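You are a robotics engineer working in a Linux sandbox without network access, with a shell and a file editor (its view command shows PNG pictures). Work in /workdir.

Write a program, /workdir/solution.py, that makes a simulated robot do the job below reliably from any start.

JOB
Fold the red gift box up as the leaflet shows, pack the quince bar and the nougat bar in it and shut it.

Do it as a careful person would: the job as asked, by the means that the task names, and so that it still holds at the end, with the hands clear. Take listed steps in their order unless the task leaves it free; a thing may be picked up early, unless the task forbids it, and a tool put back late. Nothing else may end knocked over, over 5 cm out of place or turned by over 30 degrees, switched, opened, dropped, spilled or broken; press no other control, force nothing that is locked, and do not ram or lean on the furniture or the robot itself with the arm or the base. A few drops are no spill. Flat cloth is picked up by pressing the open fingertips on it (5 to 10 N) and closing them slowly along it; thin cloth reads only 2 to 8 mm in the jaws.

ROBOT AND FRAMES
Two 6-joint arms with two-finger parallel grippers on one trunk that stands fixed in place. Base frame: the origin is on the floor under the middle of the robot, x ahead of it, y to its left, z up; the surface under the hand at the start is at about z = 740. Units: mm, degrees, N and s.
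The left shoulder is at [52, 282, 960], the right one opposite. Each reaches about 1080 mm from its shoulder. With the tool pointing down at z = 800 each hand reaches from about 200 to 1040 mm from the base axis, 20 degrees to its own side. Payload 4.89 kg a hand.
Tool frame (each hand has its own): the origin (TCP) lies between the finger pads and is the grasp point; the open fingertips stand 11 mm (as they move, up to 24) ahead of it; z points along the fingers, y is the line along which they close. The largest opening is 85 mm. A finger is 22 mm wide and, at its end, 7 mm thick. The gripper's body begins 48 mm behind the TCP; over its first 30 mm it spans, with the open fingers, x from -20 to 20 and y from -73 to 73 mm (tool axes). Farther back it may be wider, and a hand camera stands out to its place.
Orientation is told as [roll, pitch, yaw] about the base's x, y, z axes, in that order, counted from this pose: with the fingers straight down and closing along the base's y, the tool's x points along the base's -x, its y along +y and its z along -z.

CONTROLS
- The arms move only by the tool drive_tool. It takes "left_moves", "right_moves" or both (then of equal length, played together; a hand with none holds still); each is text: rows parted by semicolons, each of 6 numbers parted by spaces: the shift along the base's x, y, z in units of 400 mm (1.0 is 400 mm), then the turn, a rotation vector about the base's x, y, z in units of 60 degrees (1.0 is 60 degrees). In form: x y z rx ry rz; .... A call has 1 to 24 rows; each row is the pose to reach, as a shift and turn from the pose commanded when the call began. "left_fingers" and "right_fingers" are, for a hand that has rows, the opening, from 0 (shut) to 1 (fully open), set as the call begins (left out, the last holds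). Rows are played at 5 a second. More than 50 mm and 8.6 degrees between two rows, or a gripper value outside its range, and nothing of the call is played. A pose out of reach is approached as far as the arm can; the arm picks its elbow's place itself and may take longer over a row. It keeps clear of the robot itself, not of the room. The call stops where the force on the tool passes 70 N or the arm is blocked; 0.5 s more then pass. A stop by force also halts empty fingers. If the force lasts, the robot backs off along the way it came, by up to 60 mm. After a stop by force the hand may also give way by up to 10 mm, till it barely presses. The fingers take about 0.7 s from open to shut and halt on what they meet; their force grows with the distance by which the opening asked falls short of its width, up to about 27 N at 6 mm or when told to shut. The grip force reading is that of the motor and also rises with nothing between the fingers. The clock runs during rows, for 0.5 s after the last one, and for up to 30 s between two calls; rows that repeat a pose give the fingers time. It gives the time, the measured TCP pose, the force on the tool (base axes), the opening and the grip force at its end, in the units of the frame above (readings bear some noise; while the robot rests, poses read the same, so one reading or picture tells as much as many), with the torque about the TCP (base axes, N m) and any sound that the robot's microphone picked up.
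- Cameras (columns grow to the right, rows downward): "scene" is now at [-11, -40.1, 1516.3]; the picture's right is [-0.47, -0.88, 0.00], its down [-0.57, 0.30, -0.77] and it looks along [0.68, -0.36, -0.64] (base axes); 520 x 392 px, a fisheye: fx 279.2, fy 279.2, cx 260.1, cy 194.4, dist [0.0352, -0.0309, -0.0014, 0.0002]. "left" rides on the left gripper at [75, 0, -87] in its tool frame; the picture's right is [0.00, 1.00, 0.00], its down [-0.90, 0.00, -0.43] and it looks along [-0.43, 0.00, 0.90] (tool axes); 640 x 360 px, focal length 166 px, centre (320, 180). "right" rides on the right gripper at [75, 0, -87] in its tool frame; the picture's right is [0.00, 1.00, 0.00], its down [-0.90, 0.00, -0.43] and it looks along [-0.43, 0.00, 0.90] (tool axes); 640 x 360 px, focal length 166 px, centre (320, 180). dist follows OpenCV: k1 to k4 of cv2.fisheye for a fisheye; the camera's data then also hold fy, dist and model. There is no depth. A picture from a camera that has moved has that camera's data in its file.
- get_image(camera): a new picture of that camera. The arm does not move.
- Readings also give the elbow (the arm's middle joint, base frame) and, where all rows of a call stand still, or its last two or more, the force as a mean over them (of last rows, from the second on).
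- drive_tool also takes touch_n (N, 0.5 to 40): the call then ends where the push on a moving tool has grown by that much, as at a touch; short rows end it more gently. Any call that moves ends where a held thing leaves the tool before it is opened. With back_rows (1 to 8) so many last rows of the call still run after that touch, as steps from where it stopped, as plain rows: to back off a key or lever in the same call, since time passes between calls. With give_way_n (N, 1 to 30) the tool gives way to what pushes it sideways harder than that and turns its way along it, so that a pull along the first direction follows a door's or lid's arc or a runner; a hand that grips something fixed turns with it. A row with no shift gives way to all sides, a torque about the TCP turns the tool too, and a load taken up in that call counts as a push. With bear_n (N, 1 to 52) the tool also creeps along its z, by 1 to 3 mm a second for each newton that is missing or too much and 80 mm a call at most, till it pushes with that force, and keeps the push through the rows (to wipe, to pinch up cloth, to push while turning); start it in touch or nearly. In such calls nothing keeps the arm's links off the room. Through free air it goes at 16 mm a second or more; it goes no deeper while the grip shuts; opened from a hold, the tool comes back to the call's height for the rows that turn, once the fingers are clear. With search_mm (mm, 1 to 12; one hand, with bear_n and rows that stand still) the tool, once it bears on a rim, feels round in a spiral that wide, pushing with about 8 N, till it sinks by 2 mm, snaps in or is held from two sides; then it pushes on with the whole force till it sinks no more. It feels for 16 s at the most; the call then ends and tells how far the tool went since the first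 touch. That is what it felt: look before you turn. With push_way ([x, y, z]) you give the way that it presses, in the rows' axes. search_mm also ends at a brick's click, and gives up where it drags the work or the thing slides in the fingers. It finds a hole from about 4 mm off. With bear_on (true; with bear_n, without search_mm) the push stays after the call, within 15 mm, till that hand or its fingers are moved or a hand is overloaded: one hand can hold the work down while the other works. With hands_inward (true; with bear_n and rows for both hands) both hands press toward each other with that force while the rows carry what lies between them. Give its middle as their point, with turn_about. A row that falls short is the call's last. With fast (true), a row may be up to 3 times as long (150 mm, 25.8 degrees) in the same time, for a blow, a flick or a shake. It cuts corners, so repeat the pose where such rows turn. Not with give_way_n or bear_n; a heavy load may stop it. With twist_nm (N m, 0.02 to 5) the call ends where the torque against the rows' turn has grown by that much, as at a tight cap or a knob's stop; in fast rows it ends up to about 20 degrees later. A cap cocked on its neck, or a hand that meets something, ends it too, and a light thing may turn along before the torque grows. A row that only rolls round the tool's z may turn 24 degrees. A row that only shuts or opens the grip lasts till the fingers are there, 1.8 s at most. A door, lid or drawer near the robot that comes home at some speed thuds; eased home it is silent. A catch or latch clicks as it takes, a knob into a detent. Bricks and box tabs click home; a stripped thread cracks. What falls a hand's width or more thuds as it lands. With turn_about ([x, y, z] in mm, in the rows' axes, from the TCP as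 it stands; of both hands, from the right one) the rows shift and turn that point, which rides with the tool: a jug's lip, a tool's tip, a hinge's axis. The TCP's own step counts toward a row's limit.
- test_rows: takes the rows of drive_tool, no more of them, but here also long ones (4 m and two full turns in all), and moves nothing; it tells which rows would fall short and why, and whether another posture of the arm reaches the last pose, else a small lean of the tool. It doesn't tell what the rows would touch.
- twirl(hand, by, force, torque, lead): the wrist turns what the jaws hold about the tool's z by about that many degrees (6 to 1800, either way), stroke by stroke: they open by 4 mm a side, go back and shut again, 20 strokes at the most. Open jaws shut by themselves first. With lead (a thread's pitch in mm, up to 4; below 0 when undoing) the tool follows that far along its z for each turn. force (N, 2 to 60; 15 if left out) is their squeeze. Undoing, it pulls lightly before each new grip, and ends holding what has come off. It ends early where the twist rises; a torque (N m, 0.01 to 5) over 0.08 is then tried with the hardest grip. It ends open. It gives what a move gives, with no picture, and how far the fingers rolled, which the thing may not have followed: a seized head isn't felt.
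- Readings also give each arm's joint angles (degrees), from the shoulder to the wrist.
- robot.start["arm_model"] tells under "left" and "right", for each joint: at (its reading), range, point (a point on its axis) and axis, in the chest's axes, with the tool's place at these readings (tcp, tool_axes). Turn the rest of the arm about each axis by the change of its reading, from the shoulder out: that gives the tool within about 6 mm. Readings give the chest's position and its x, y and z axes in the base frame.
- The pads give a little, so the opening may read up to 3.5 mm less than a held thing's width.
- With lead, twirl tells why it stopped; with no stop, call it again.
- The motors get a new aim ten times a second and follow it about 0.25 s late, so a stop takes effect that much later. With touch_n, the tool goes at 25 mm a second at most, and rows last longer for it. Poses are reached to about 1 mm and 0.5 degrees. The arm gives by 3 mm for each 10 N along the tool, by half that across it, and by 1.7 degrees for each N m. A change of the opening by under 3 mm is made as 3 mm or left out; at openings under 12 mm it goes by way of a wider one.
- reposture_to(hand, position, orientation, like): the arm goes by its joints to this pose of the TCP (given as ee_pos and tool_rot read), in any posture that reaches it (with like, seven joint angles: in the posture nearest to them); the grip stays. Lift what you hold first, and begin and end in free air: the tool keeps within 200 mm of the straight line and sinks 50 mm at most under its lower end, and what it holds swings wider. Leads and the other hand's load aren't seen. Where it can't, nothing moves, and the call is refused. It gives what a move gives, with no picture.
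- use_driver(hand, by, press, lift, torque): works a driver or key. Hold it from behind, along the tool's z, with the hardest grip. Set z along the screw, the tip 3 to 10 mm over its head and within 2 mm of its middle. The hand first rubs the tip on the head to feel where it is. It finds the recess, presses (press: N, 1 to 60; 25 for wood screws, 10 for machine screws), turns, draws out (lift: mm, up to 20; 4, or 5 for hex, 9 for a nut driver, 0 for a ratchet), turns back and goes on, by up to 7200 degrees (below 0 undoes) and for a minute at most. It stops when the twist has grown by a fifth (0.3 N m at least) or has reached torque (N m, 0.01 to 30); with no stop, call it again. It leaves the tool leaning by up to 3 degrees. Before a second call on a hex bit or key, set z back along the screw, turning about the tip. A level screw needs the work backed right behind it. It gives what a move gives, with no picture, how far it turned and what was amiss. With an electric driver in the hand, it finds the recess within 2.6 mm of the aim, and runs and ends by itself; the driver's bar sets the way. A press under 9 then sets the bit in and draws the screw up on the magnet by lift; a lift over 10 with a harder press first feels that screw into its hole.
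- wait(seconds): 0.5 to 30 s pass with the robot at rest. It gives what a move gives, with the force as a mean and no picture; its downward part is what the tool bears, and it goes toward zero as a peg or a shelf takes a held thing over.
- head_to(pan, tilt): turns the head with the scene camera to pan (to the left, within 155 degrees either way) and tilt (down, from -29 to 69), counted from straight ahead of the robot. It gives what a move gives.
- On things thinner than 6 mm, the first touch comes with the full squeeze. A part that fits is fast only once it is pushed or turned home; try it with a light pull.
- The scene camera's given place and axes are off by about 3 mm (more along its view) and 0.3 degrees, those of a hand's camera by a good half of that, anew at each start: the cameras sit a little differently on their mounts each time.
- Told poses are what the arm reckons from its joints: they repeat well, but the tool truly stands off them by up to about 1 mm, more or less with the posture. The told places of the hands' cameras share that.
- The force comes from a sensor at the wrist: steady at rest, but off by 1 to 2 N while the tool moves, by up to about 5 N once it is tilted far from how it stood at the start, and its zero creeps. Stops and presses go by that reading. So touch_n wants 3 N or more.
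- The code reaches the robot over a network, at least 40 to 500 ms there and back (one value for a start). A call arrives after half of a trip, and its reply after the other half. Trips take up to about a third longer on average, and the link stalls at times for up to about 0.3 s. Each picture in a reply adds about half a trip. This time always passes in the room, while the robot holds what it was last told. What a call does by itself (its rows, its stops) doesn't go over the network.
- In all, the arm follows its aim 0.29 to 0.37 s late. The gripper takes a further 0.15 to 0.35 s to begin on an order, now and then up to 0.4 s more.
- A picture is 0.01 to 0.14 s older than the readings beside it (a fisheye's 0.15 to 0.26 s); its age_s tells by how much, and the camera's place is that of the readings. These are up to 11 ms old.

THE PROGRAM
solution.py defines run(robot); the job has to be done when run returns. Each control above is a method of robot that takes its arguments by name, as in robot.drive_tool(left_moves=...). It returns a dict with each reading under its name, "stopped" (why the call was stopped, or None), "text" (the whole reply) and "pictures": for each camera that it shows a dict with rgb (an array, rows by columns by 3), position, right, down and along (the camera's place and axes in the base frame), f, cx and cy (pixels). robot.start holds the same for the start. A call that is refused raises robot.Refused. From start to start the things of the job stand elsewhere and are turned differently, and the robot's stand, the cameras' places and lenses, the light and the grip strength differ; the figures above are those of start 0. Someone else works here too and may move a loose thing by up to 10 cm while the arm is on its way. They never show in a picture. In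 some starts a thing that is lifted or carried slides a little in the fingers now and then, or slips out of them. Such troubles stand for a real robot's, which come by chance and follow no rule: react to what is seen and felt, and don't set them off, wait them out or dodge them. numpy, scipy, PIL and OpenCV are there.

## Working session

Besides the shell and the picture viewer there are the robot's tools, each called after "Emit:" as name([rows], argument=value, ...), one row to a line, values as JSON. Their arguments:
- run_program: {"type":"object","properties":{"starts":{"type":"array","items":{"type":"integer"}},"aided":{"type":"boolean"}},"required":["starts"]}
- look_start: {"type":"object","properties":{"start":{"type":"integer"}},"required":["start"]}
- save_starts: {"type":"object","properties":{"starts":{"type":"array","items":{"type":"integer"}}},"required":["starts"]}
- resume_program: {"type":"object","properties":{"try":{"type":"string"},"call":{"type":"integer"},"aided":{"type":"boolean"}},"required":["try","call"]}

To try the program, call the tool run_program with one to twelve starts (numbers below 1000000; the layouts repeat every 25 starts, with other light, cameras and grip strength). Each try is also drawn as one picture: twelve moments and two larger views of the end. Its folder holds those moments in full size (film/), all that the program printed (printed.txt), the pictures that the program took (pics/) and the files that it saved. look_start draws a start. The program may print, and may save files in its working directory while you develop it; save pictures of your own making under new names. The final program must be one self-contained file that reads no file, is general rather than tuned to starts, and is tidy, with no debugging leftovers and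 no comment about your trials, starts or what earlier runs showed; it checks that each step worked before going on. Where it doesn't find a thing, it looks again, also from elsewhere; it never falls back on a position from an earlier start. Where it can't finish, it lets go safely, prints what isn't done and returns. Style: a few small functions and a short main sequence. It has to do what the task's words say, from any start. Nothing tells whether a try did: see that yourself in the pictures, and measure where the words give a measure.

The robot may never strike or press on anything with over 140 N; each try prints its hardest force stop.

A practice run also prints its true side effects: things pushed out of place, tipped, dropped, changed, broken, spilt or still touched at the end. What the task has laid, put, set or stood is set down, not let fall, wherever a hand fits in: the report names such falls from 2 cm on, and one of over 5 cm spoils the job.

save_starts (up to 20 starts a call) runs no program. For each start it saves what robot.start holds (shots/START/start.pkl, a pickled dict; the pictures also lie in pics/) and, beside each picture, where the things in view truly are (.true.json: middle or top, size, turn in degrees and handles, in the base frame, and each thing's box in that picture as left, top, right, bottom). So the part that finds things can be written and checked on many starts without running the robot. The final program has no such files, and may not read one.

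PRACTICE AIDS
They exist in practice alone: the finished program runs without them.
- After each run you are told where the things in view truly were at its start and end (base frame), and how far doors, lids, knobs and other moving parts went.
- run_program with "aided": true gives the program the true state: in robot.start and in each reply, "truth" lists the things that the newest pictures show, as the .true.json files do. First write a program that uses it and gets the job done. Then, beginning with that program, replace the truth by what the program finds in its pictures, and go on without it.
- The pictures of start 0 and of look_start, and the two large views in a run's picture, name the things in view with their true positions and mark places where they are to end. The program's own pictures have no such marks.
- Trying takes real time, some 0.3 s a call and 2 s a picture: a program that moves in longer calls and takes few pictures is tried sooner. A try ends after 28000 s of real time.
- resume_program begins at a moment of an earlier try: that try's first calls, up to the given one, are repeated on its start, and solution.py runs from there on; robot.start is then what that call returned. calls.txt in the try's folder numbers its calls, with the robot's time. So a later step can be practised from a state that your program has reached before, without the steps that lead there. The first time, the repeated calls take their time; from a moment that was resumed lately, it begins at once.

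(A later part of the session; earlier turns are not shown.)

View /workdir/v/a.png

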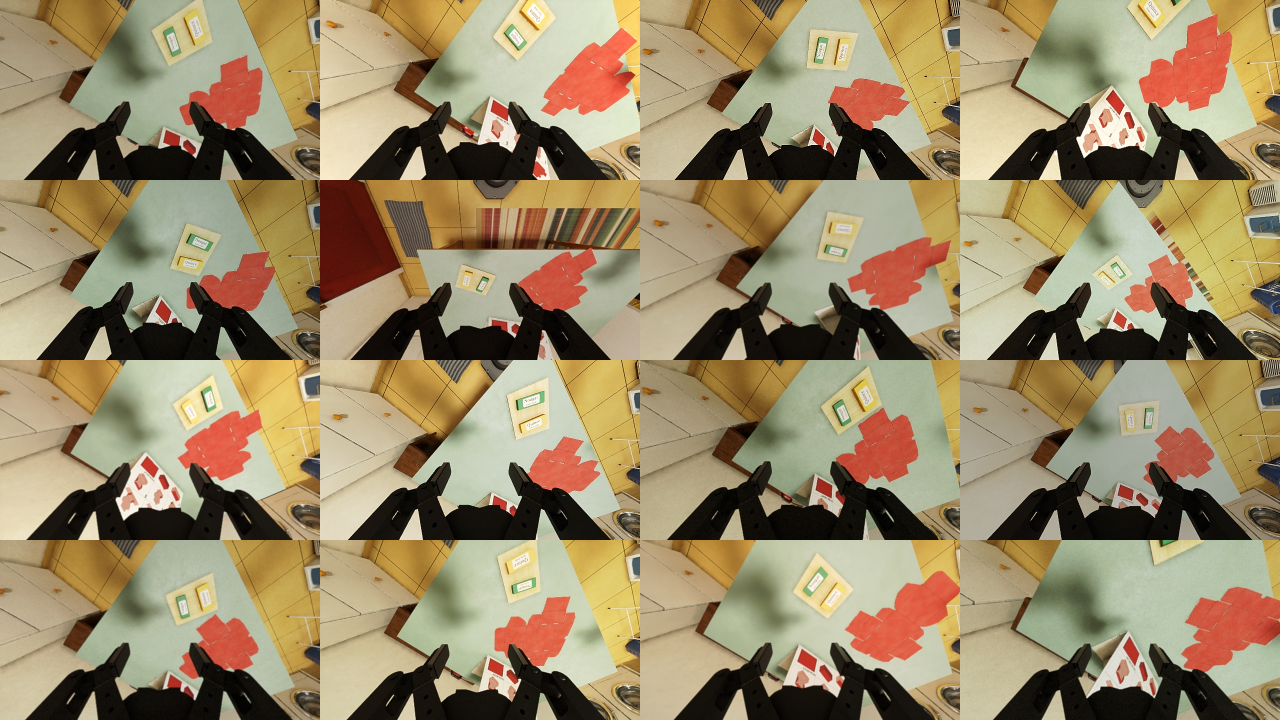

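```bash
cd /workdir && wc -l *.py && cat lib1.py
```

```text
   11 arms.py
   16 cam.py
   21 e1.py
   24 e2.py
   43 e3.py
   37 e4.py
   16 e5.py
   25 e6.py
   16 e7.py
    8 g1.py
   63 geo.py
   31 kin.py
   68 lib0.py
  101 lib1.py
  101 lib1_027.py
    7 m1.py
   11 m2.py
   40 mock.py
   14 mont.py
   15 o1.py
    9 o2.py
   26 o3.py
   10 o4.py
   22 o5.py
  268 solution.py
  156 steps.py
  156 steps_027.py
   17 tr.py
 1332 total
import numpy as np, cv2, pickle
from scipy.spatial.transform import Rotation as Rot
np.set_printoptions(precision=1,suppress=True,linewidth=200)
X,Y,Z=np.eye(3)
HANDS={1:'right',-1:'left'}
def V(*a): return np.array(a,float)
def unit(v): return np.asarray(v,float)/np.linalg.norm(v)
def rv(axis,deg): return Rot.from_rotvec(unit(axis)*np.radians(deg)).as_matrix()
def rpy(r,p,y): return Rot.from_euler('xyz',[r,p,y],degrees=True).as_matrix()@np.diag([-1.,1,-1])
def sin(a): return np.sin(np.radians(a))
def cos(a): return np.cos(np.radians(a))
def tip(w): return 11+np.sqrt(57.15**2-(w/2-4.9)**2)-43.04-0.9*(1-w/85)
def lean(ax,ay,cam):
    z=-unit((ax,ay,1)); x=unit(cam-z*(cam@z))
    return np.array([x,np.cross(z,x),z]).T
LIM=np.array([[-170,170],[-95,112],[2,164],[-66,273],[-170,170],[-175,175.]])
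def ik(s,p,R):
    m=np.array([1,s,1.]); tz=R[...,:,2]*m; tx=R[...,:,0]*m
    w=p*m-242*tz-V(60,-420,960)
    q1=np.arctan2(w[...,1],w[...,0])-np.arcsin(np.clip(134/np.hypot(w[...,0],w[...,1]),-1,1))
    n=np.stack([-np.sin(q1),np.cos(q1),0*q1],-1); e=np.cross(n,Z)
    u=np.cross(tz,n); u=u/np.linalg.norm(u,axis=-1,keepdims=True)
    dot=lambda a,b:(a*b).sum(-1)
    w1=w-100*u-134*n
    a,h=dot(w1,e),w1[...,2]; D=np.hypot(a,h)
    q3=np.arccos(np.clip((D*D-425**2-392**2)/(2*425*392),-1,1))
    q2=np.arctan2(a,h)-np.arctan2(392*np.sin(q3),425+392*np.cos(q3))
    q4=q2+q3+np.pi/2-np.arctan2(dot(u,e),u[...,2])
    q6=np.arctan2(-dot(tx,np.cross(tz,u)),-dot(tx,u))
    return np.degrees(np.stack([q1,q2,q3,q4,np.arccos(dot(tz,n)),q6],-1)),817-D
def between(s,a,b,t):
    w=Rot.from_matrix(b[1]@a[1].T).as_rotvec()
    def at(t): return a[0]+np.outer(t,b[0]-a[0]),Rot.from_rotvec(np.outer(t,w)).as_matrix()@a[1]
    q6=ik(s,*at(np.linspace(0,1,9)))[0][:,5]
    extra=q6[-1]-np.unwrap(q6,period=360)[-1]
    p,R=at(t)
    return p,R@Rot.from_rotvec(np.outer(t,Z)*np.radians(extra*s)).as_matrix()
class Bot:
    def __init__(s,robot):
        s.r=robot; s.last=robot.start; s.cmd={h:s.pose(h) for h in HANDS}
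    def pose(s,h): return np.array(s.last[HANDS[h]+'_ee_pos'],float), rpy(*s.last[HANDS[h]+'_tool_rot'])
    def force(s,h): return np.array(s.last[HANDS[h]+'_ft_force'],float)
    def width(s,h): return s.last[HANDS[h]+'_gripper_width']
    def go(s,paths,grip={},step=45,turn=8,hold=0,**kw):
        paths={h:(p if isinstance(p,list) else [p]) for h,p in paths.items()}
        for h in grip: paths.setdefault(h,[s.cmd[h]])
        n=max([len(p) for p in paths.values()])
        paths={h:[s.cmd[h]]+p+p[-1:]*(n-len(p)) for h,p in paths.items()}
        rows={h:[] for h in paths}
        for i in range(n):
            k=1
            for h,p in paths.items():
                R=Rot.from_matrix(between(h,p[i],p[i+1],np.linspace(0,1,9))[1])
                k=max(k,np.linalg.norm(p[i+1][0]-p[i][0])/step,8*np.degrees((R[1:]*R[:-1].inv()).magnitude().max())/turn)
            k=int(np.ceil(k-1e-6))
            for h,p in paths.items(): rows[h]+=zip(*between(h,p[i],p[i+1],np.arange(1,k+1)/k))
        for h in rows:
            rows[h]+=rows[h][-1:]*hold
            q,m=ik(h,*map(np.array,zip(*rows[h])))
            if m.min()<3 or ((q-LIM[:,0])%360>LIM[:,1]-LIM[:,0]).any(): print('   !! ik',h,m.min(),q.min(0),q.max(0))
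        a=0
        while a<len(rows[h]):
            args=dict(kw)
            for h in rows:
                p0,Q0=s.cmd[h]
                args[HANDS[h]+'_moves']=';'.join(' '.join('%.5f'%v for v in (*((p-p0)/400),*(np.degrees(Rot.from_matrix(R@Q0.T).as_rotvec())/60))) for p,R in rows[h][a:a+20])
            if a==0: args.update({HANDS[h]+'_fingers':w/85 for h,w in grip.items()})
            s.last=s.r.drive_tool(**args); s.sound(s.last)
            extra=[l for l in s.last['text'].split('\n') if 'as much as was asked' not in l and 'so far' not in l and not l.startswith(('left_','right_','time','chest','head','left joints','right joints'))]
            if extra: print('   >>',s.last['time'],' | '.join(extra)[:300])
            lost=s.last['stopped'] or 'out of reach' in s.last['text']
            for h in rows: s.cmd[h]=s.pose(h) if lost else rows[h][a:a+20][-1]
            if lost and 'left the tool' in s.last['text']:
                a+=int(s.last['text'].split('in row ')[1].split()[0])-1
                return s.go({h:rows[h][a:] for h in rows},step=49,turn=8.5,**kw)
            if lost: return False
            a+=20
        return True
    def wait(s,t): s.last=s.r.wait(seconds=t)
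    def pic(s,c):
        s.lastpic=s.r.get_image(camera=c)
        s.sound(s.lastpic)
        return s.lastpic['pictures'][c]
    def sound(s,r):
        for l in r['text'].split('\n'):
            if any(w in l for w in('click','thud','sound','heard')): print('   SOUND',l[:200])
    def show(s,tag='',cams=('scene',)):
        T={}
        for c in cams:
            s.pic(c); T.update({t['name'].replace('red gift box ',''):t for t in s.lastpic['truth']})
        b=T.get('red gift box',{})
        print(tag,'t%d'%s.last['time'],b.get('centre'),b.get('yaw'),b.get('tilt'),' '.join('%s=%.0f'%(''.join(w[0] for w in n.split()),t['now']) for n,t in sorted(T.items()) if min(abs(t.get('now',0)),abs(t.get('now',0)-90))>2.5 or n in('lid','tuck flap')),'F',s.force(-1),s.force(1))
        return T
    def box(s,tag='',cams=('scene',)):
        T=s.show(tag,cams); t=T['red gift box']; yaw=t['yaw']
        ax=[v['axis'] for n,v in T.items() if n in('front wall',)]
        return Box(*t['centre'][:2],yaw)
class Box:
    def __init__(s,x,y,yaw): s.c=V(x,y,740); s.yaw=yaw; s.B=rv(Z,yaw)
    def at(s,pt,R,off=(0,0,24)): return s.c+s.B@(V(*pt)-R@V(*off)),s.B@R
def up(pose,d): return pose[0]+Z*d,pose[1]
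```

```bash
cd /workdir && cat steps.py
```

```text
def corner(R,n):
    """fingertip corner (tool coords) that leads along n"""
    return (11*np.sign(R[:,0]@n),7*np.sign(R[:,1]@n),24)
def cage(b,box,goal):
    def seat(bx,s,z,out=0): return bx.at((s*(120.5+out),122+out*.3,z),lean(0,0,s*X))
    b.go({s:seat(box,s,60,15) for s in HANDS},{1:0,-1:0})
    b.go({s:seat(box,s,6,15) for s in HANDS})
    b.go({s:seat(box,s,-1.5,15) for s in HANDS},step=4,hold=1); print(b.force(-1),b.force(1))
    b.go({s:seat(box,s,-1.5) for s in HANDS},step=8)
    way=[Box(*(box.c+(goal.c-box.c)*t)[:2],box.yaw+(goal.yaw-box.yaw)*t) for t in np.linspace(0,1,9)[1:]]
    b.go({s:[seat(w,s,-1.5) for w in way] for s in HANDS},step=20,hold=1); b.show('stroke',('scene','left','right'))
    for s in HANDS: print(s,goal.B.T@(b.pose(s)[0]-goal.c))
    b.go({s:[seat(goal,s,-1.5,5),seat(goal,s,80,10)] for s in HANDS})
def hold_strip(b,box,s,y,other={}):
    R=lean(s*.7,0,s*X); off=(11,0,24)
    b.go({s:[box.at((s*138,y,50),R,off),box.at((s*138,y,8),R,off)],**other},{s:0})
    b.go({s:box.at((s*138,y,-8),R,off)},step=5)
def back_wall(b,box,edge):
    n,d=edge
    axis=np.cross(n,Z); pivot=box.c+n*(d-n@box.c)
    Rc=lean(0,0,-X)
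    def clamp(a,z):
        p,R=box.at((30,-58,z),Rc,(0,0,11)); T=rv(axis,a)
        return pivot+T@(p-pivot),T@R
    R=lean(.72/.35,.6/.35,Z)
    def wall(a,x=70,gap=0,r=48):
        nn=V(0,-sin(a),cos(a))
        return box.at(V(x,56,1)+r*V(0,cos(a),sin(a))-nn*(1+gap),R,corner(R,nn))
    wait=box.at((175,190,110),R)
    b.go({-1:[clamp(0,60),clamp(0,8)],1:up(wait,30)},{-1:85})
    b.go({-1:clamp(0,-1.5)},step=4)
    b.go({-1:[clamp(a,-1.5) for a in np.arange(5,46,5)]},hold=1); b.show('rocked')
    def rocked(tilt,a,x=70,gap=0,r=48):
        T=rv(axis,tilt); nn=V(0,-sin(a),cos(a))
        hinge=pivot+T@(box.at((x,56,1),R,(0,0,0))[0]-pivot)
        return hinge+box.B@(r*V(0,cos(a),sin(a))-nn*(1+gap)-R@corner(R,nn)),box.B@R
    b.go({1:[rocked(42,42,170,35),rocked(42,42,70,15)]}); b.show('behind',('scene','right'))
    ts=np.linspace(0,1,10)
    b.go({-1:[clamp(45*(1-t),-1.5-5*t) for t in ts],1:[rocked(42*(1-t),46+24*t) for t in ts]},hold=1); b.show('down')
    b.go({1:[wall(a) for a in np.arange(80,101,10)]},hold=1); b.show('100')
    b.go({1:[wall(a) for a in np.arange(85,44,-10)]})
    b.go({-1:[clamp(0,5),clamp(0,40)]},step=10)
    b.go({-1:box.at((-110,-50,60),lean(-.7,0,-X))},{-1:0})
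    hold_strip(b,box,-1,-20); b.show('strip')
    crease_back(b,box)
def back_push(box,a,x=70,gap=0,r=48):
    k=np.interp(a,[80,140],[2.06,1.0]); R=lean(k,k*.83,Z); n=V(0,-sin(a),cos(a))
    return box.at(V(x,56,1)+r*V(0,cos(a),sin(a))-n*(1+gap),R,corner(R,n))
def crease_back(b,box,end=151):
    b.go({1:[back_push(box,a) for a in np.linspace(55,end,10)]},hold=1); b.wait(15); b.show('after hold',('scene','left','right'))
    b.go({1:[back_push(box,a) for a in np.arange(135,84,-10)]+[back_push(box,85,170,25)]}); b.show('released')
def front_wall(b,box):
    R=rv(X,50)@lean(0,0,-Y); off=(-11,0,24)
    def Q(a,r=50): return box.at((50,-56-r*cos(a)-sin(a),1+r*sin(a)-cos(a)),R,off)
    Rh=lean(.7,0,X)
    b.go({-1:up(b.cmd[-1],70),1:box.at((230,120,120),Rh)})
    b.go({-1:box.at((0,-150,70),R,off),1:box.at((170,20,90),Rh)})
    hold_strip(b,box,1,20)
    b.go({-1:[box.at((50,-135,30),R,off),box.at((50,-135,-12),R,off)]})
    b.go({-1:Q(-12)},step=15)
    b.go({-1:[Q(a) for a in np.arange(0,141,14)]},hold=1); b.wait(15); b.show('front')
    b.go({-1:[Q(a) for a in np.arange(125,49,-15)]+[box.at((30,-130,90),R,off)]}); b.show('released',('scene','left','right'))
def wall_grip(box,s,z=33): return box.at((s*(45+.5*(z-30)),-56,z),lean(s*.5,0,s*X))
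def hold_wall(b,box,s):
    b.go({s:[wall_grip(box,s,110),wall_grip(box,s)]},{s:40})
    b.go({},{s:0},hold=3)
def let_go(b,box,s,then=[]):
    b.go({},{s:35},hold=2)
    b.go({s:[wall_grip(box,s,110)]+then})
BACK_EAR=[(-45,48,1.1,0),(0,44,1.1,-.1),(45,40,.9,-.35),(90,36,.5,-.42),(145,36,.2,-.45)]
FRONT_EAR=[(-45,45,.3,-.3),(20,40,.3,-.1),(90,36,.2,0),(145,38,.1,0)]
def ear_pose(box,s,f,a,z=14,out=0):
    keys=np.array(BACK_EAR if f>0 else FRONT_EAR)
    r,lx,ly=[np.interp(a,keys[:,0],keys[:,i]) for i in(1,2,3)]
    return box.at((s*(88.3+(r+out)*cos(a)),f*(56-(r+out)*sin(a)),z),lean(s*lx,ly,-Y))
def ears(b,box,s):
    for f in(1,-1):
        P=lambda *a,**k:ear_pose(box,s,f,*a,**k); end=152 if f>0 else 145
        b.go({s:[P(-45,90,35 if f>0 else 0),P(-45)]},{s:0})
        b.go({s:[P(a) for a in np.linspace(-45,end,12)[1:]]},hold=1); b.show('ear %d %d'%(s,f),('scene',HANDS[s]))
        b.go({s:[P(a) for a in np.linspace(end,50,6)[1:]]+[P(45,80,10)]}); b.show('  rest',('scene',HANDS[s]))
def side(b,box,s,y=-12):
    h=-s; held=b.cmd[h]; pivot=box.at((h*92,0,0),np.eye(3),(0,0,0))[0]
    def rolled(a):
        T=rv(box.B@Y,-s*a); return pivot+T@(held[0]-pivot),T@held[1]
    def at(x,z,ln,w=0):
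        R=lean(s*ln,0,-Y); return box.at((s*x,y,z),R,(0,-w/2*np.sign(R[0,1]*s),tip(w)))
    arc=lambda r,a,ln:at(90.5+r*cos(a),r*sin(a),ln)
    b.go({s:[at(232,100,.5),at(228,34,.6)],h:[rolled(6),rolled(12)]},{s:0}); b.show('rolled',('scene',HANDS[s]))
    b.go({s:[at(188,26,.75),arc(100,32,.8),arc(97,50,.75),arc(95,65,.65),arc(95,78,.5)],h:[rolled(12),rolled(4),rolled(0)]},step=25); b.show('raised',('scene',HANDS[s]))
    b.go({s:at(110,95,.36,50)},{s:50},hold=2)
    b.go({s:[at(85,100,.36,50),at(62,92,.36,50),at(50,68,.36,50)]},step=20); b.show('over',('scene',HANDS[s]))
    b.go({s:[at(50,45,.3,50),at(53,28,.1,50)]},step=20); b.show('down',('scene',HANDS[s]))
    b.go({s:at(70,22,0,28)},{s:28},hold=2); b.show('28',('scene',HANDS[s]))
    b.go({s:at(88.5,15,0)},hold=1)
    b.go({},{s:0},hold=4); print([l[:150] for l in b.last['text'].split('\n') if not l.startswith(('left_','right_'))],[k for k in b.last if k[:4] not in('left','righ')]); b.show('pinched %.1f'%b.width(s),('scene',HANDS[s]))
    b.go({},{s:30},hold=2)
    b.go({s:at(88.5,110,.2)}); b.show('side done',('scene',HANDS[s]))
def nudge(b,box,s):
    R=lean(s*.8,0,-Y)
    b.go({s:[box.at((s*175,105,110),R),box.at((s*105,105,95),R)]},{s:0})
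    b.go({s:box.at((s*105,54,95),R)},step=15,hold=1); b.show('nudge')
    b.go({s:[box.at((s*105,85,95),R),box.at((s*175,85,110),R)]}); b.show('nudged')
def pack(b,box,c,yaw,w,h,x):
    s=1
    def grip(c,yaw,z):
        B=rv(Z,yaw); R=B@lean(0,-.2,-Y); return V(c[0],c[1],z)-R@V(0,0,tip(w)),R
    yaw=min((yaw-90,yaw+90),key=lambda a:abs(ik(s,*grip(c,a,760))[0][5]-ik(s,*grip(box.c,box.yaw,760))[0][5]))
    b.go({s:[up(b.cmd[s],40),grip(c,yaw,860),grip(c,yaw,780)]},{s:w+20})
    b.go({s:grip(c,yaw,754)},step=12,hold=1)
    b.go({},{s:w-4},hold=3); print('gripped',b.width(s),b.last['right_finger_force'])
    d=box.at((x,2,0),np.eye(3),(0,0,0))[0]; f=box.at((x,-25,0),np.eye(3),(0,0,0))[0]
    b.go({s:[grip(c,yaw,850),grip(f,box.yaw,850),grip(d,box.yaw,820)]}); print('carried',b.width(s),b.force(s))
    b.go({s:grip(d,box.yaw,762)},step=20); b.go({s:grip(d,box.yaw,748)},step=6,hold=1); print('down',b.force(s))
    b.go({},{s:w+6},hold=2)
    b.go({s:[grip(d,box.yaw,800),grip(f,box.yaw,860)]})
    T=b.show('packed',('scene','right')); print([(n,box.B.T@(T[n]['centre']-box.c),T[n]['yaw']) for n in T if 'bar' in n])
def tuck_pose(box,s,a,x=63,r=38):
    T=rv(X,a); R=T@np.array([Z,-s*Y,-s*X]).T; R[:,1]=np.cross(R[:,2],R[:,0])
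    return box.at(V(s*x,56,170.5)+T@V(0,0,r),R)
def tuck(b,box,s,end=116):
    P=lambda *a:tuck_pose(box,s,*a)
    b.go({s:[P(0,125),P(0)]},{s:40})
    b.go({},{s:0},hold=3); b.show('tuck held')
    b.go({s:[P(a) for a in np.linspace(0,end,7)[1:]]},hold=1); b.show('tuck bent',('scene',HANDS[s]))
    b.go({s:[P(a) for a in np.linspace(end,62,3)[1:]]})
    b.go({},{s:25},hold=2)
    b.go({s:P(62,160)}); b.show('tuck rest',('scene',HANDS[s]))
def wing_pose(box,s,x,y,w=55): return box.at((s*x,y+w/2,112),lean(s*1.43,0,s*X),(0,0,tip(w)))
WING_PATH=[(120,62),(112,40),(98,28),(78,24),(54,28)]
def wing(b,box,s):
    P=lambda *a:wing_pose(box,s,*a)
    b.go({s:[P(175,30),P(165,84),P(120,84)]},{s:55})
    b.go({s:[P(*p) for p in WING_PATH]},step=20); b.show('wing over',('scene',HANDS[s]))
    b.go({s:P(54,54.5,0)},{s:0},hold=4); b.show('wing pinched %.1f'%b.width(s),('scene',HANDS[s]))
    b.go({},{s:55},hold=2)
    b.go({s:[P(80,26),P(140,26)]}); b.show('wing rest',('scene',HANDS[s]))
def press_pose(box,s,z): return box.at((s*87.5,-8,z),lean(s*.58,0,s*X),(-11,0,tip(50)))
def straddle(box,phi,tilt,w,a=29,lift=0):
    R=rv(X,tilt)@lean(0,0,X); e,n=V(0,-sin(phi),cos(phi)),V(0,cos(phi),sin(phi))
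    return box.at(V(25,56,61)+(109.5-a)*e+(1+lift)*n,R,(0,w/2*np.sign(R[1,1]),tip(w)))
SQUEEZE=[(40,-18,56),(44,-2,48),(48,13,40),(52,27,33)]
def lid(b,box):
    b.go({-1:[press_pose(box,-1,110),press_pose(box,-1,72)]},{-1:50})
    b.go({-1:press_pose(box,-1,56.5)},step=5,hold=1); print('press',b.force(-1))
    P=lambda *a,**k:straddle(box,*a,**k)
    b.go({1:[up(b.cmd[1],100),up(P(0,-22,85,lift=60),100),P(0,-22,85,lift=32)]},{1:85})
    b.go({1:[P(p,-22,85) for p in(5,20,34)]},step=20); b.show('lid 34',('scene','right','left'))
    for k in SQUEEZE:
        b.go({1:P(*k)},{1:k[2]},hold=1); b.show('squeezed',('scene','right','left'))
    b.go({1:[P(p,p-25,33) for p in(60,68)]},step=10,hold=1); b.show('entered',('scene','right','left'))
    b.go({1:[P(71,15,33),P(75,-18,33)]},step=10); b.show('turned',('scene','right','left'))
    for p in(85,90,94):
        b.go({1:P(p,-15,33)},step=8,hold=1); b.show('lid %d'%p,('scene','right'))
    b.go({1:up(b.cmd[1],80)},step=15); b.show('let go',('scene','right','left'))
    b.go({-1:up(b.cmd[-1],80)}); b.wait(5); b.show('end',('scene','right','left'))
```

```bash
cd /workdir && cat geo.py arms.py mock.py cam.py tr.py mont.py m1.py m2.py kin.py
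```

```text
# offline clearance checker, box frame (z=0 table)
import numpy as np, cv2
from scipy.spatial import cKDTree
from lib1 import *
def fill(poly,h=2.5):
    poly=np.array(poly,float); lo,hi=poly.min(0),poly.max(0)
    g=np.stack(np.meshgrid(np.arange(lo[0],hi[0],h*2),np.arange(lo[1],hi[1],h*2)),-1).reshape(-1,2)
    g=g[[cv2.pointPolygonTest(poly.astype(np.float32),tuple(map(float,p)),False)>0 for p in g]]
    e=[a+(b-a)*np.linspace(0,1,int(np.linalg.norm(b-a)/h)+2)[:,None] for a,b in zip(poly,np.roll(poly,-1,0))]
    P=np.vstack([g.reshape(-1,2)]+e); return np.c_[P,np.full(len(P),.9)]
rect=lambda a,b,c,d:[(a,c),(b,c),(b,d),(a,d)]
EAR=[(88.3,58.5),(138,59.5),(140,61),(140,98.5),(116,112.3),(88.3,114)]
WING=[(82.5,119),(95,121.5),(106,129),(116,139),(125,150),(134.5,165),(134.5,202.5),(82.5,220.5)]
PAN={'base':(None,None,None,rect(-90.5,90.5,-56,56)),'fw':('base',(0,-56),-X,rect(-88.3,88.3,-116,-56)),'bw':('base',(0,56),X,rect(-88.3,88.3,56,116)),
 'lid':('bw',(0,116),X,rect(-82.5,82.5,116,225.5)),'tuck':('lid',(0,225.5),X,[(-78.5,225.5),(78.5,225.5),(78.5,257),(72,273),(57,279.5),(-57,279.5),(-72,273),(-78.5,257)])}
for s,n in((1,'R'),(-1,'L')):
    m=lambda p,sy=1:np.array(p)*[s,sy]
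    PAN.update({'fe'+n:('fw',(s*88.3,0),-s*Y,m(EAR,-1)),'be'+n:('bw',(s*88.3,0),-s*Y,m(EAR)),'w'+n:('lid',(s*82.5,0),-s*Y,m(WING)),
     'ow'+n:('base',(s*90.5,0),-s*Y,m(rect(90.5,150.7,-56,56))),'wt'+n:('ow'+n,(s*150.7,0),-s*Y,m(rect(150.7,155.5,-54,54))),'iw'+n:('wt'+n,(s*155.5,0),-s*Y,m([(155.5,-53.5),(215,-50.5),(215,50.5),(155.5,53.5)]))})
PTS={k:fill(v[3]) for k,v in PAN.items()}
def place(k,P,A):
    while PAN[k][0]:
        par,o,ax,_=PAN[k]; o=V(*o,.9); P=o+(P-o)@rv(ax,A.get(k,0)).T; k=par
    return P
def panels(A): return {k:place(k,P,A) for k,P in PTS.items()}
_G={}
def gripper(w):
    """surface points in the tool frame, labels"""
    if w in _G: return _G[w]
    t=tip(w); out=[]; lab=[]
    def slab(x0,x1,y0,y1,z,name,cap=False):
        P=fill(rect(x0,x1,y0,y1),2 if name[0]=='f' else 4)
        if not cap: P=P[(np.minimum(abs(P[:,0]-x0),abs(P[:,0]-x1))<.1)|(np.minimum(abs(P[:,1]-y0),abs(P[:,1]-y1))<.1)]
        P[:,2]=z; out.append(P); lab.extend([name]*len(P))
    for z in np.arange(t,-76,-2.):
        d=t-z; c=63+10*min(w/40,1)
        yo=np.interp(d,[0,3,6,38,46,t+65-30*w/85,t+70,t+80],[w/2+7,w/2+7,w/2+12,w/2+13,w/2+22,c,c,45+28*w/85])
        yi=w/2 if d<38 else np.interp(z,[-55,t-38],[0,w/2]); hx=np.interp(d,[39,44,60],[11,15,19])
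        for g in(1,-1): slab(-hx,hx,*sorted((g*yi,g*yo)),z,('f' if d<40 else 'k')+'+-'[g<0],d==0)
    slab(-19,19,-22,22,-48,'palm',True)
    for z in np.arange(-76,-250,-4.):
        a=np.linspace(0,6.28,40); r=37.5 if z<-96 else 30
        out.append(np.c_[r*np.cos(a),42*np.sin(a),0*a+z]); lab+=['body']*40
        if -120<z<-80: slab(30,97,-22,22,z,'cam',z>-86)
        if -127<z<-80: slab(-56,-20,-25,25,z,'block',z>-86)
    _G[w]=np.vstack(out),np.array(lab); return _G[w]
def clear(pose,w,A,skip=(),limit=12,extra={}):
    G,lab=gripper(w); W=pose[0]-V(0,0,740)+G@pose[1].T; T=cKDTree(W); res=[]
    for k,P in {**panels(A),**extra}.items():
        if k in skip: continue
        d,i=T.query(P,distance_upper_bound=limit); j=d.argmin()
        if d[j]<limit: res.append('%s:%s %.0f'%(k,lab[i[j]],d[j]))
    j=W[:,2].argmin()
    if W[j,2]<limit: res.append('table:%s %.0f'%(lab[j],W[j,2]))
    return ', '.join(res)
def pushed(pose,w,A,k,lo=-30,hi=179,gap=2.):
    """largest angle of flap k that still touches the gripper (searching down from hi), contact point"""
    G,lab=gripper(w); W=pose[0]-V(0,0,740)+G@pose[1].T; T=cKDTree(W)
    for a in np.arange(hi,lo,-1.):
        P=place(k,PTS[k],{**A,k:a}); d,i=T.query(P,distance_upper_bound=gap); j=d.argmin()
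        if d[j]<gap: return a,str(lab[i[j]]),P[j].round().tolist()
def pts(pose,w): return pose[0]-V(0,0,740)+gripper(w)[0]@pose[1].T
B0=Box(0,0,0)
import numpy as np, kin
def caps(h,p,R):
    q,m,L,n,u=kin.ik({1:'right',-1:'left'}[h],p,R,True); z=R[:,2]; base=np.array([60,-420*h,960.])
    return {'upper':(base+138*n,L['elbow']+138*n,58),'elbow':(L['elbow']+190*n,L['elbow'],58),'fore':(L['elbow'],L['w1'],42),'w1':(L['w1']-20*n,L['w2'],42),'w2':(L['w2']-25*u,L['w3'],42),'w3':(L['w3']-25*z,p-100*z,42),'cam':(p-100*z,p-100*z+78*R[:,0],22),
      'jaw':(p-65*z+45*R[:,1],p-65*z-45*R[:,1],22)}
def samp(c): return c[0]+np.linspace(0,1,12)[:,None]*(c[1]-c[0])
def gap(P):
    A,B=caps(1,*P[1]),caps(-1,*P[-1])
    d=min((np.linalg.norm(samp(a)[:,None]-samp(b)[None],axis=-1).min()-a[2]-b[2],ka,kb) for ka,a in A.items() for kb,b in B.items())
    t=min((min(c[0][2],c[1][2])-c[2]-740,k,s) for s,C in(('R',A),('L',B)) for k,c in C.items() if k!='jaw')
    return d,t
# kinematic dry run: python3 mock.py  (checks rows + ik only)
import sys,pickle,numpy as np,arms
import solution as S
from solution import *
class Fake:
    Refused=Exception
    def __init__(s,start,boxes):
        s.start=dict(start); s.st=dict(start); s.boxes=boxes; s.t=0; s.n=0
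        s.p={h:(np.array(start[h+'_ee_pos'],float),rpy(*start[h+'_tool_rot'])) for h in('left','right')}
    def rep(s):
        for h,(p,R) in s.p.items():
            s.st[h+'_ee_pos']=p; s.st[h+'_tool_rot']=Rot.from_matrix(R@np.diag([-1.,1,-1])).as_euler('xyz',degrees=True)
        s.st.update(time=s.t,text='',stopped=None); s.st['text']='time'; return dict(s.st)
    def drive_tool(s,**a):
        seq={}
        for h in s.p:
            if h+'_moves' not in a: continue
            rows=np.array([[float(v) for v in r.split()] for r in a[h+'_moves'].split(';')]); p0,R0=s.p[h]; pp,RR=p0,R0; seq[h]=[]
            for r in rows:
                p,R=p0+r[:3]*400,Rot.from_rotvec(np.radians(r[3:]*60)).as_matrix()@R0
                assert np.linalg.norm(p-pp)<=50 and np.degrees(Rot.from_matrix(R@RR.T).magnitude())<=8.6
                pp,RR=p,R; seq[h].append((p,R))
        G=[]
        for i in range(len(rows)):
            for h in seq: s.p[h]=seq[h][i]
            G.append(arms.gap({1:s.p['right'],-1:s.p['left']}))
        d,t=min(g[0] for g in G),min(g[1] for g in G)
        if d[0]<25 or t[0]<30: print('call',s.n,'arms %.0f %s %s'%d,'| table %.0f %s %s'%t)
        s.t+=len(rows)*.2+.8; s.n+=1
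        return s.rep()
    def wait(s,seconds): s.t+=seconds; return s.rep()
    def get_image(s,camera):
        x,y,yaw=s.boxes[0]
        if len(s.boxes)>1: s.boxes.pop(0)
        r=s.rep(); r['pictures']={camera:None}; r['truth']=[dict(name='red gift box',centre=[x,y,741],yaw=yaw)]; return r
if __name__=='__main__':
    Bot.show=(lambda f:lambda s,*a,**k:(s.pic('scene'),{'red gift box':s.lastpic['truth'][0]})[1])(0)
    f=Fake(pickle.load(open('shots/2/start.pkl','rb')),eval(sys.argv[1]))
    if len(sys.argv)>2: exec(sys.argv[2]); f.rep(); f.start=dict(f.st)
    S.run(f); print('calls',f.n,'time',f.t)
import numpy as np, cv2
def project(pic,P):
    P=np.asarray(P,float); d=P-np.array(pic['position'])
    x,y,z=d@np.array(pic['right']),d@np.array(pic['down']),d@np.array(pic['along'])
    if pic.get('model')=='fisheye':
        r=np.hypot(x,y)+1e-9; t=np.arctan2(r,z); k=pic['dist']
        s=t*(1+k[0]*t**2+k[1]*t**4+k[2]*t**6+k[3]*t**8)/r
        s=np.where(t<1.3,s,np.nan)
    else: s=np.where(z>1,1/np.maximum(z,1),np.nan)
    return np.stack([pic['cx']+pic['f']*x*s,pic['cy']+pic.get('fy',pic['f'])*y*s],-1)
def ortho(pic,P):
    uv=np.nan_to_num(project(pic,P),nan=-99).astype(np.float32)
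    return cv2.remap(pic['rgb'],uv[...,0]-.5,uv[...,1]-.5,cv2.INTER_LINEAR)
import json
def load(f):
    p=json.load(open(f[:-4]+'.json')); p['rgb']=cv2.imread(f)[...,::-1].copy(); return p
import json,glob,numpy as np,pickle,sys
def things(i):
    d={}
    for f in sorted(glob.glob(f'shots/{i}/pics/*.true.json')):
        for t in json.load(open(f))['things']: d[t['name']]=t
    return d
if __name__=='__main__':
  for i in range(int(sys.argv[1]),int(sys.argv[2])):
    d=things(i)
    b=d['red gift box']
    print(i,b['centre'],b['size'],b['yaw'],[ (n,d[n]['centre'],d[n]['size'],d[n]['yaw']) for n in d if 'red gift' not in n])
    if len(sys.argv)>3:
      a=np.radians(b['yaw']);R=np.array([[np.cos(a),np.sin(a),0],[-np.sin(a),np.cos(a),0],[0,0,1]])
      for n,t in d.items():
        if 'pivot' in t:
            L=lambda p:np.round(R@(np.array(p)-b['centre']))
            print('   ',n,'c',L(t['centre']),'piv',L(t['pivot']),'h',[L(h) for h in t.get('handles',[])],t['shut_open'],np.round(R@t['axis'],1))
import sys,glob,cv2,numpy as np
# usage: mont.py run pattern cols scale [x0 x1 y0 y1] 
run=sorted(glob.glob(f'runs/{sys.argv[1]}*'))[-1]; fs=sorted(glob.glob(f'{run}/pics/{sys.argv[2]}.png'))
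fs=[f for f in fs if '/000_' not in f]
cols=int(sys.argv[3]); sc=float(sys.argv[4]); ims=[]
if len(sys.argv)>9: fs=eval('fs['+sys.argv[9]+']')
for f in fs:
    im=cv2.imread(f)
    if len(sys.argv)>8: x0,x1,y0,y1=map(int,sys.argv[5:9]); im=im[y0:y1,x0:x1]
    im=cv2.resize(im,None,fx=sc,fy=sc,interpolation=cv2.INTER_CUBIC); cv2.putText(im,f.split('/')[-1][:-4],(3,14),0,.5,(255,255,0),1); ims.append(im)
H=max(i.shape[0] for i in ims);W=max(i.shape[1] for i in ims)
ims=[cv2.copyMakeBorder(i,0,H-i.shape[0],0,W-i.shape[1],0) for i in ims]
while len(ims)%cols: ims.append(ims[0]*0)
cv2.imwrite('v/a.png',np.vstack([np.hstack(ims[i:i+cols]) for i in range(0,len(ims),cols)]))
def run(robot):
    b=Bot(robot)
    box=b.box('start')
    cage(b,box,Box(645,153,-137))
    box=b.box('caged')
    back_wall(b,box,(unit((1,-1,0)),300))
    front_wall(b,box)
def run(robot):
    b=Bot(robot)
    box=Box(650,70,-98)
    pack(b,box,(464,-151),179,40,18,-27)
    hold_wall(b,box,1)
    tuck(b,box,-1)
    wing(b,box,-1)
    hold_wall(b,box,-1); let_go(b,box,1)
    wing(b,box,1)
    let_go(b,box,-1)
    lid(b,box)
import numpy as np
SIDE={'left':-1,'right':1}
LIM=np.array([[-170,170],[-95,112],[2,164],[-66,273],[-170,170],[-175,175.]])
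def ik(hand,p,R,links=False):
    """vectorised; returns joints (deg), reach margin"""
    m=np.array([1,SIDE[hand],1.]); p=np.asarray(p,float)*m; tz=R[...,:,2]*m; tx=R[...,:,0]*m
    base=np.array([60,-420,960.])
    w=p-242*tz-base
    q1=np.arctan2(w[...,1],w[...,0])-np.arcsin(np.clip(134/np.hypot(w[...,0],w[...,1]),-1,1))
    z0=np.zeros_like(q1)
    n=np.stack([-np.sin(q1),np.cos(q1),z0],-1); e=np.stack([np.cos(q1),np.sin(q1),z0],-1)
    u=np.cross(tz,n); u=u/np.linalg.norm(u,axis=-1,keepdims=True)
    dot=lambda a,b:(a*b).sum(-1)
    q5=np.arccos(dot(tz,n))
    w1=w-100*u-134*n
    a,h=dot(w1,e),w1[...,2]; D=np.hypot(a,h)
    q3=np.arccos(np.clip((D*D-425**2-392**2)/(2*425*392),-1,1))
    q2=np.arctan2(a,h)-np.arctan2(392*np.sin(q3),425+392*np.cos(q3))
    phi=np.arctan2(dot(u,e),u[...,2])
    q4=q2+q3+np.pi/2-phi
    q6=np.arctan2(-dot(tx,np.cross(tz,u)),-dot(tx,u))
    q=np.degrees(np.stack([q1,q2,q3,q4,q5,q6],-1))
    if links:
        el=425*(np.sin(q2)[...,None]*e+np.cos(q2)[...,None]*np.array([0,0,1.]))
        return q,817-D,{k:(v+base)*m for k,v in dict(elbow=el,w1=w1,w2=w-100*u,w3=w).items()},n*m,u*m
    return q,817-D
if __name__=='__main__':
    from lib0 import *
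    print(ik('left',[836.7,-80.4,953.3],rpy(.2,-39.7,-57.2)),[18.3,50.2,61.8,144.9,66.5,-31.8])
    print(ik('right',[763.4,-425.9,1003.2],rpy(.2,-39.9,32.9)),[-22.3,20,103,148.3,58.1,-47.9])
    print(ik('left',[883,-230,926],rpy(0,-40,-57)))
```

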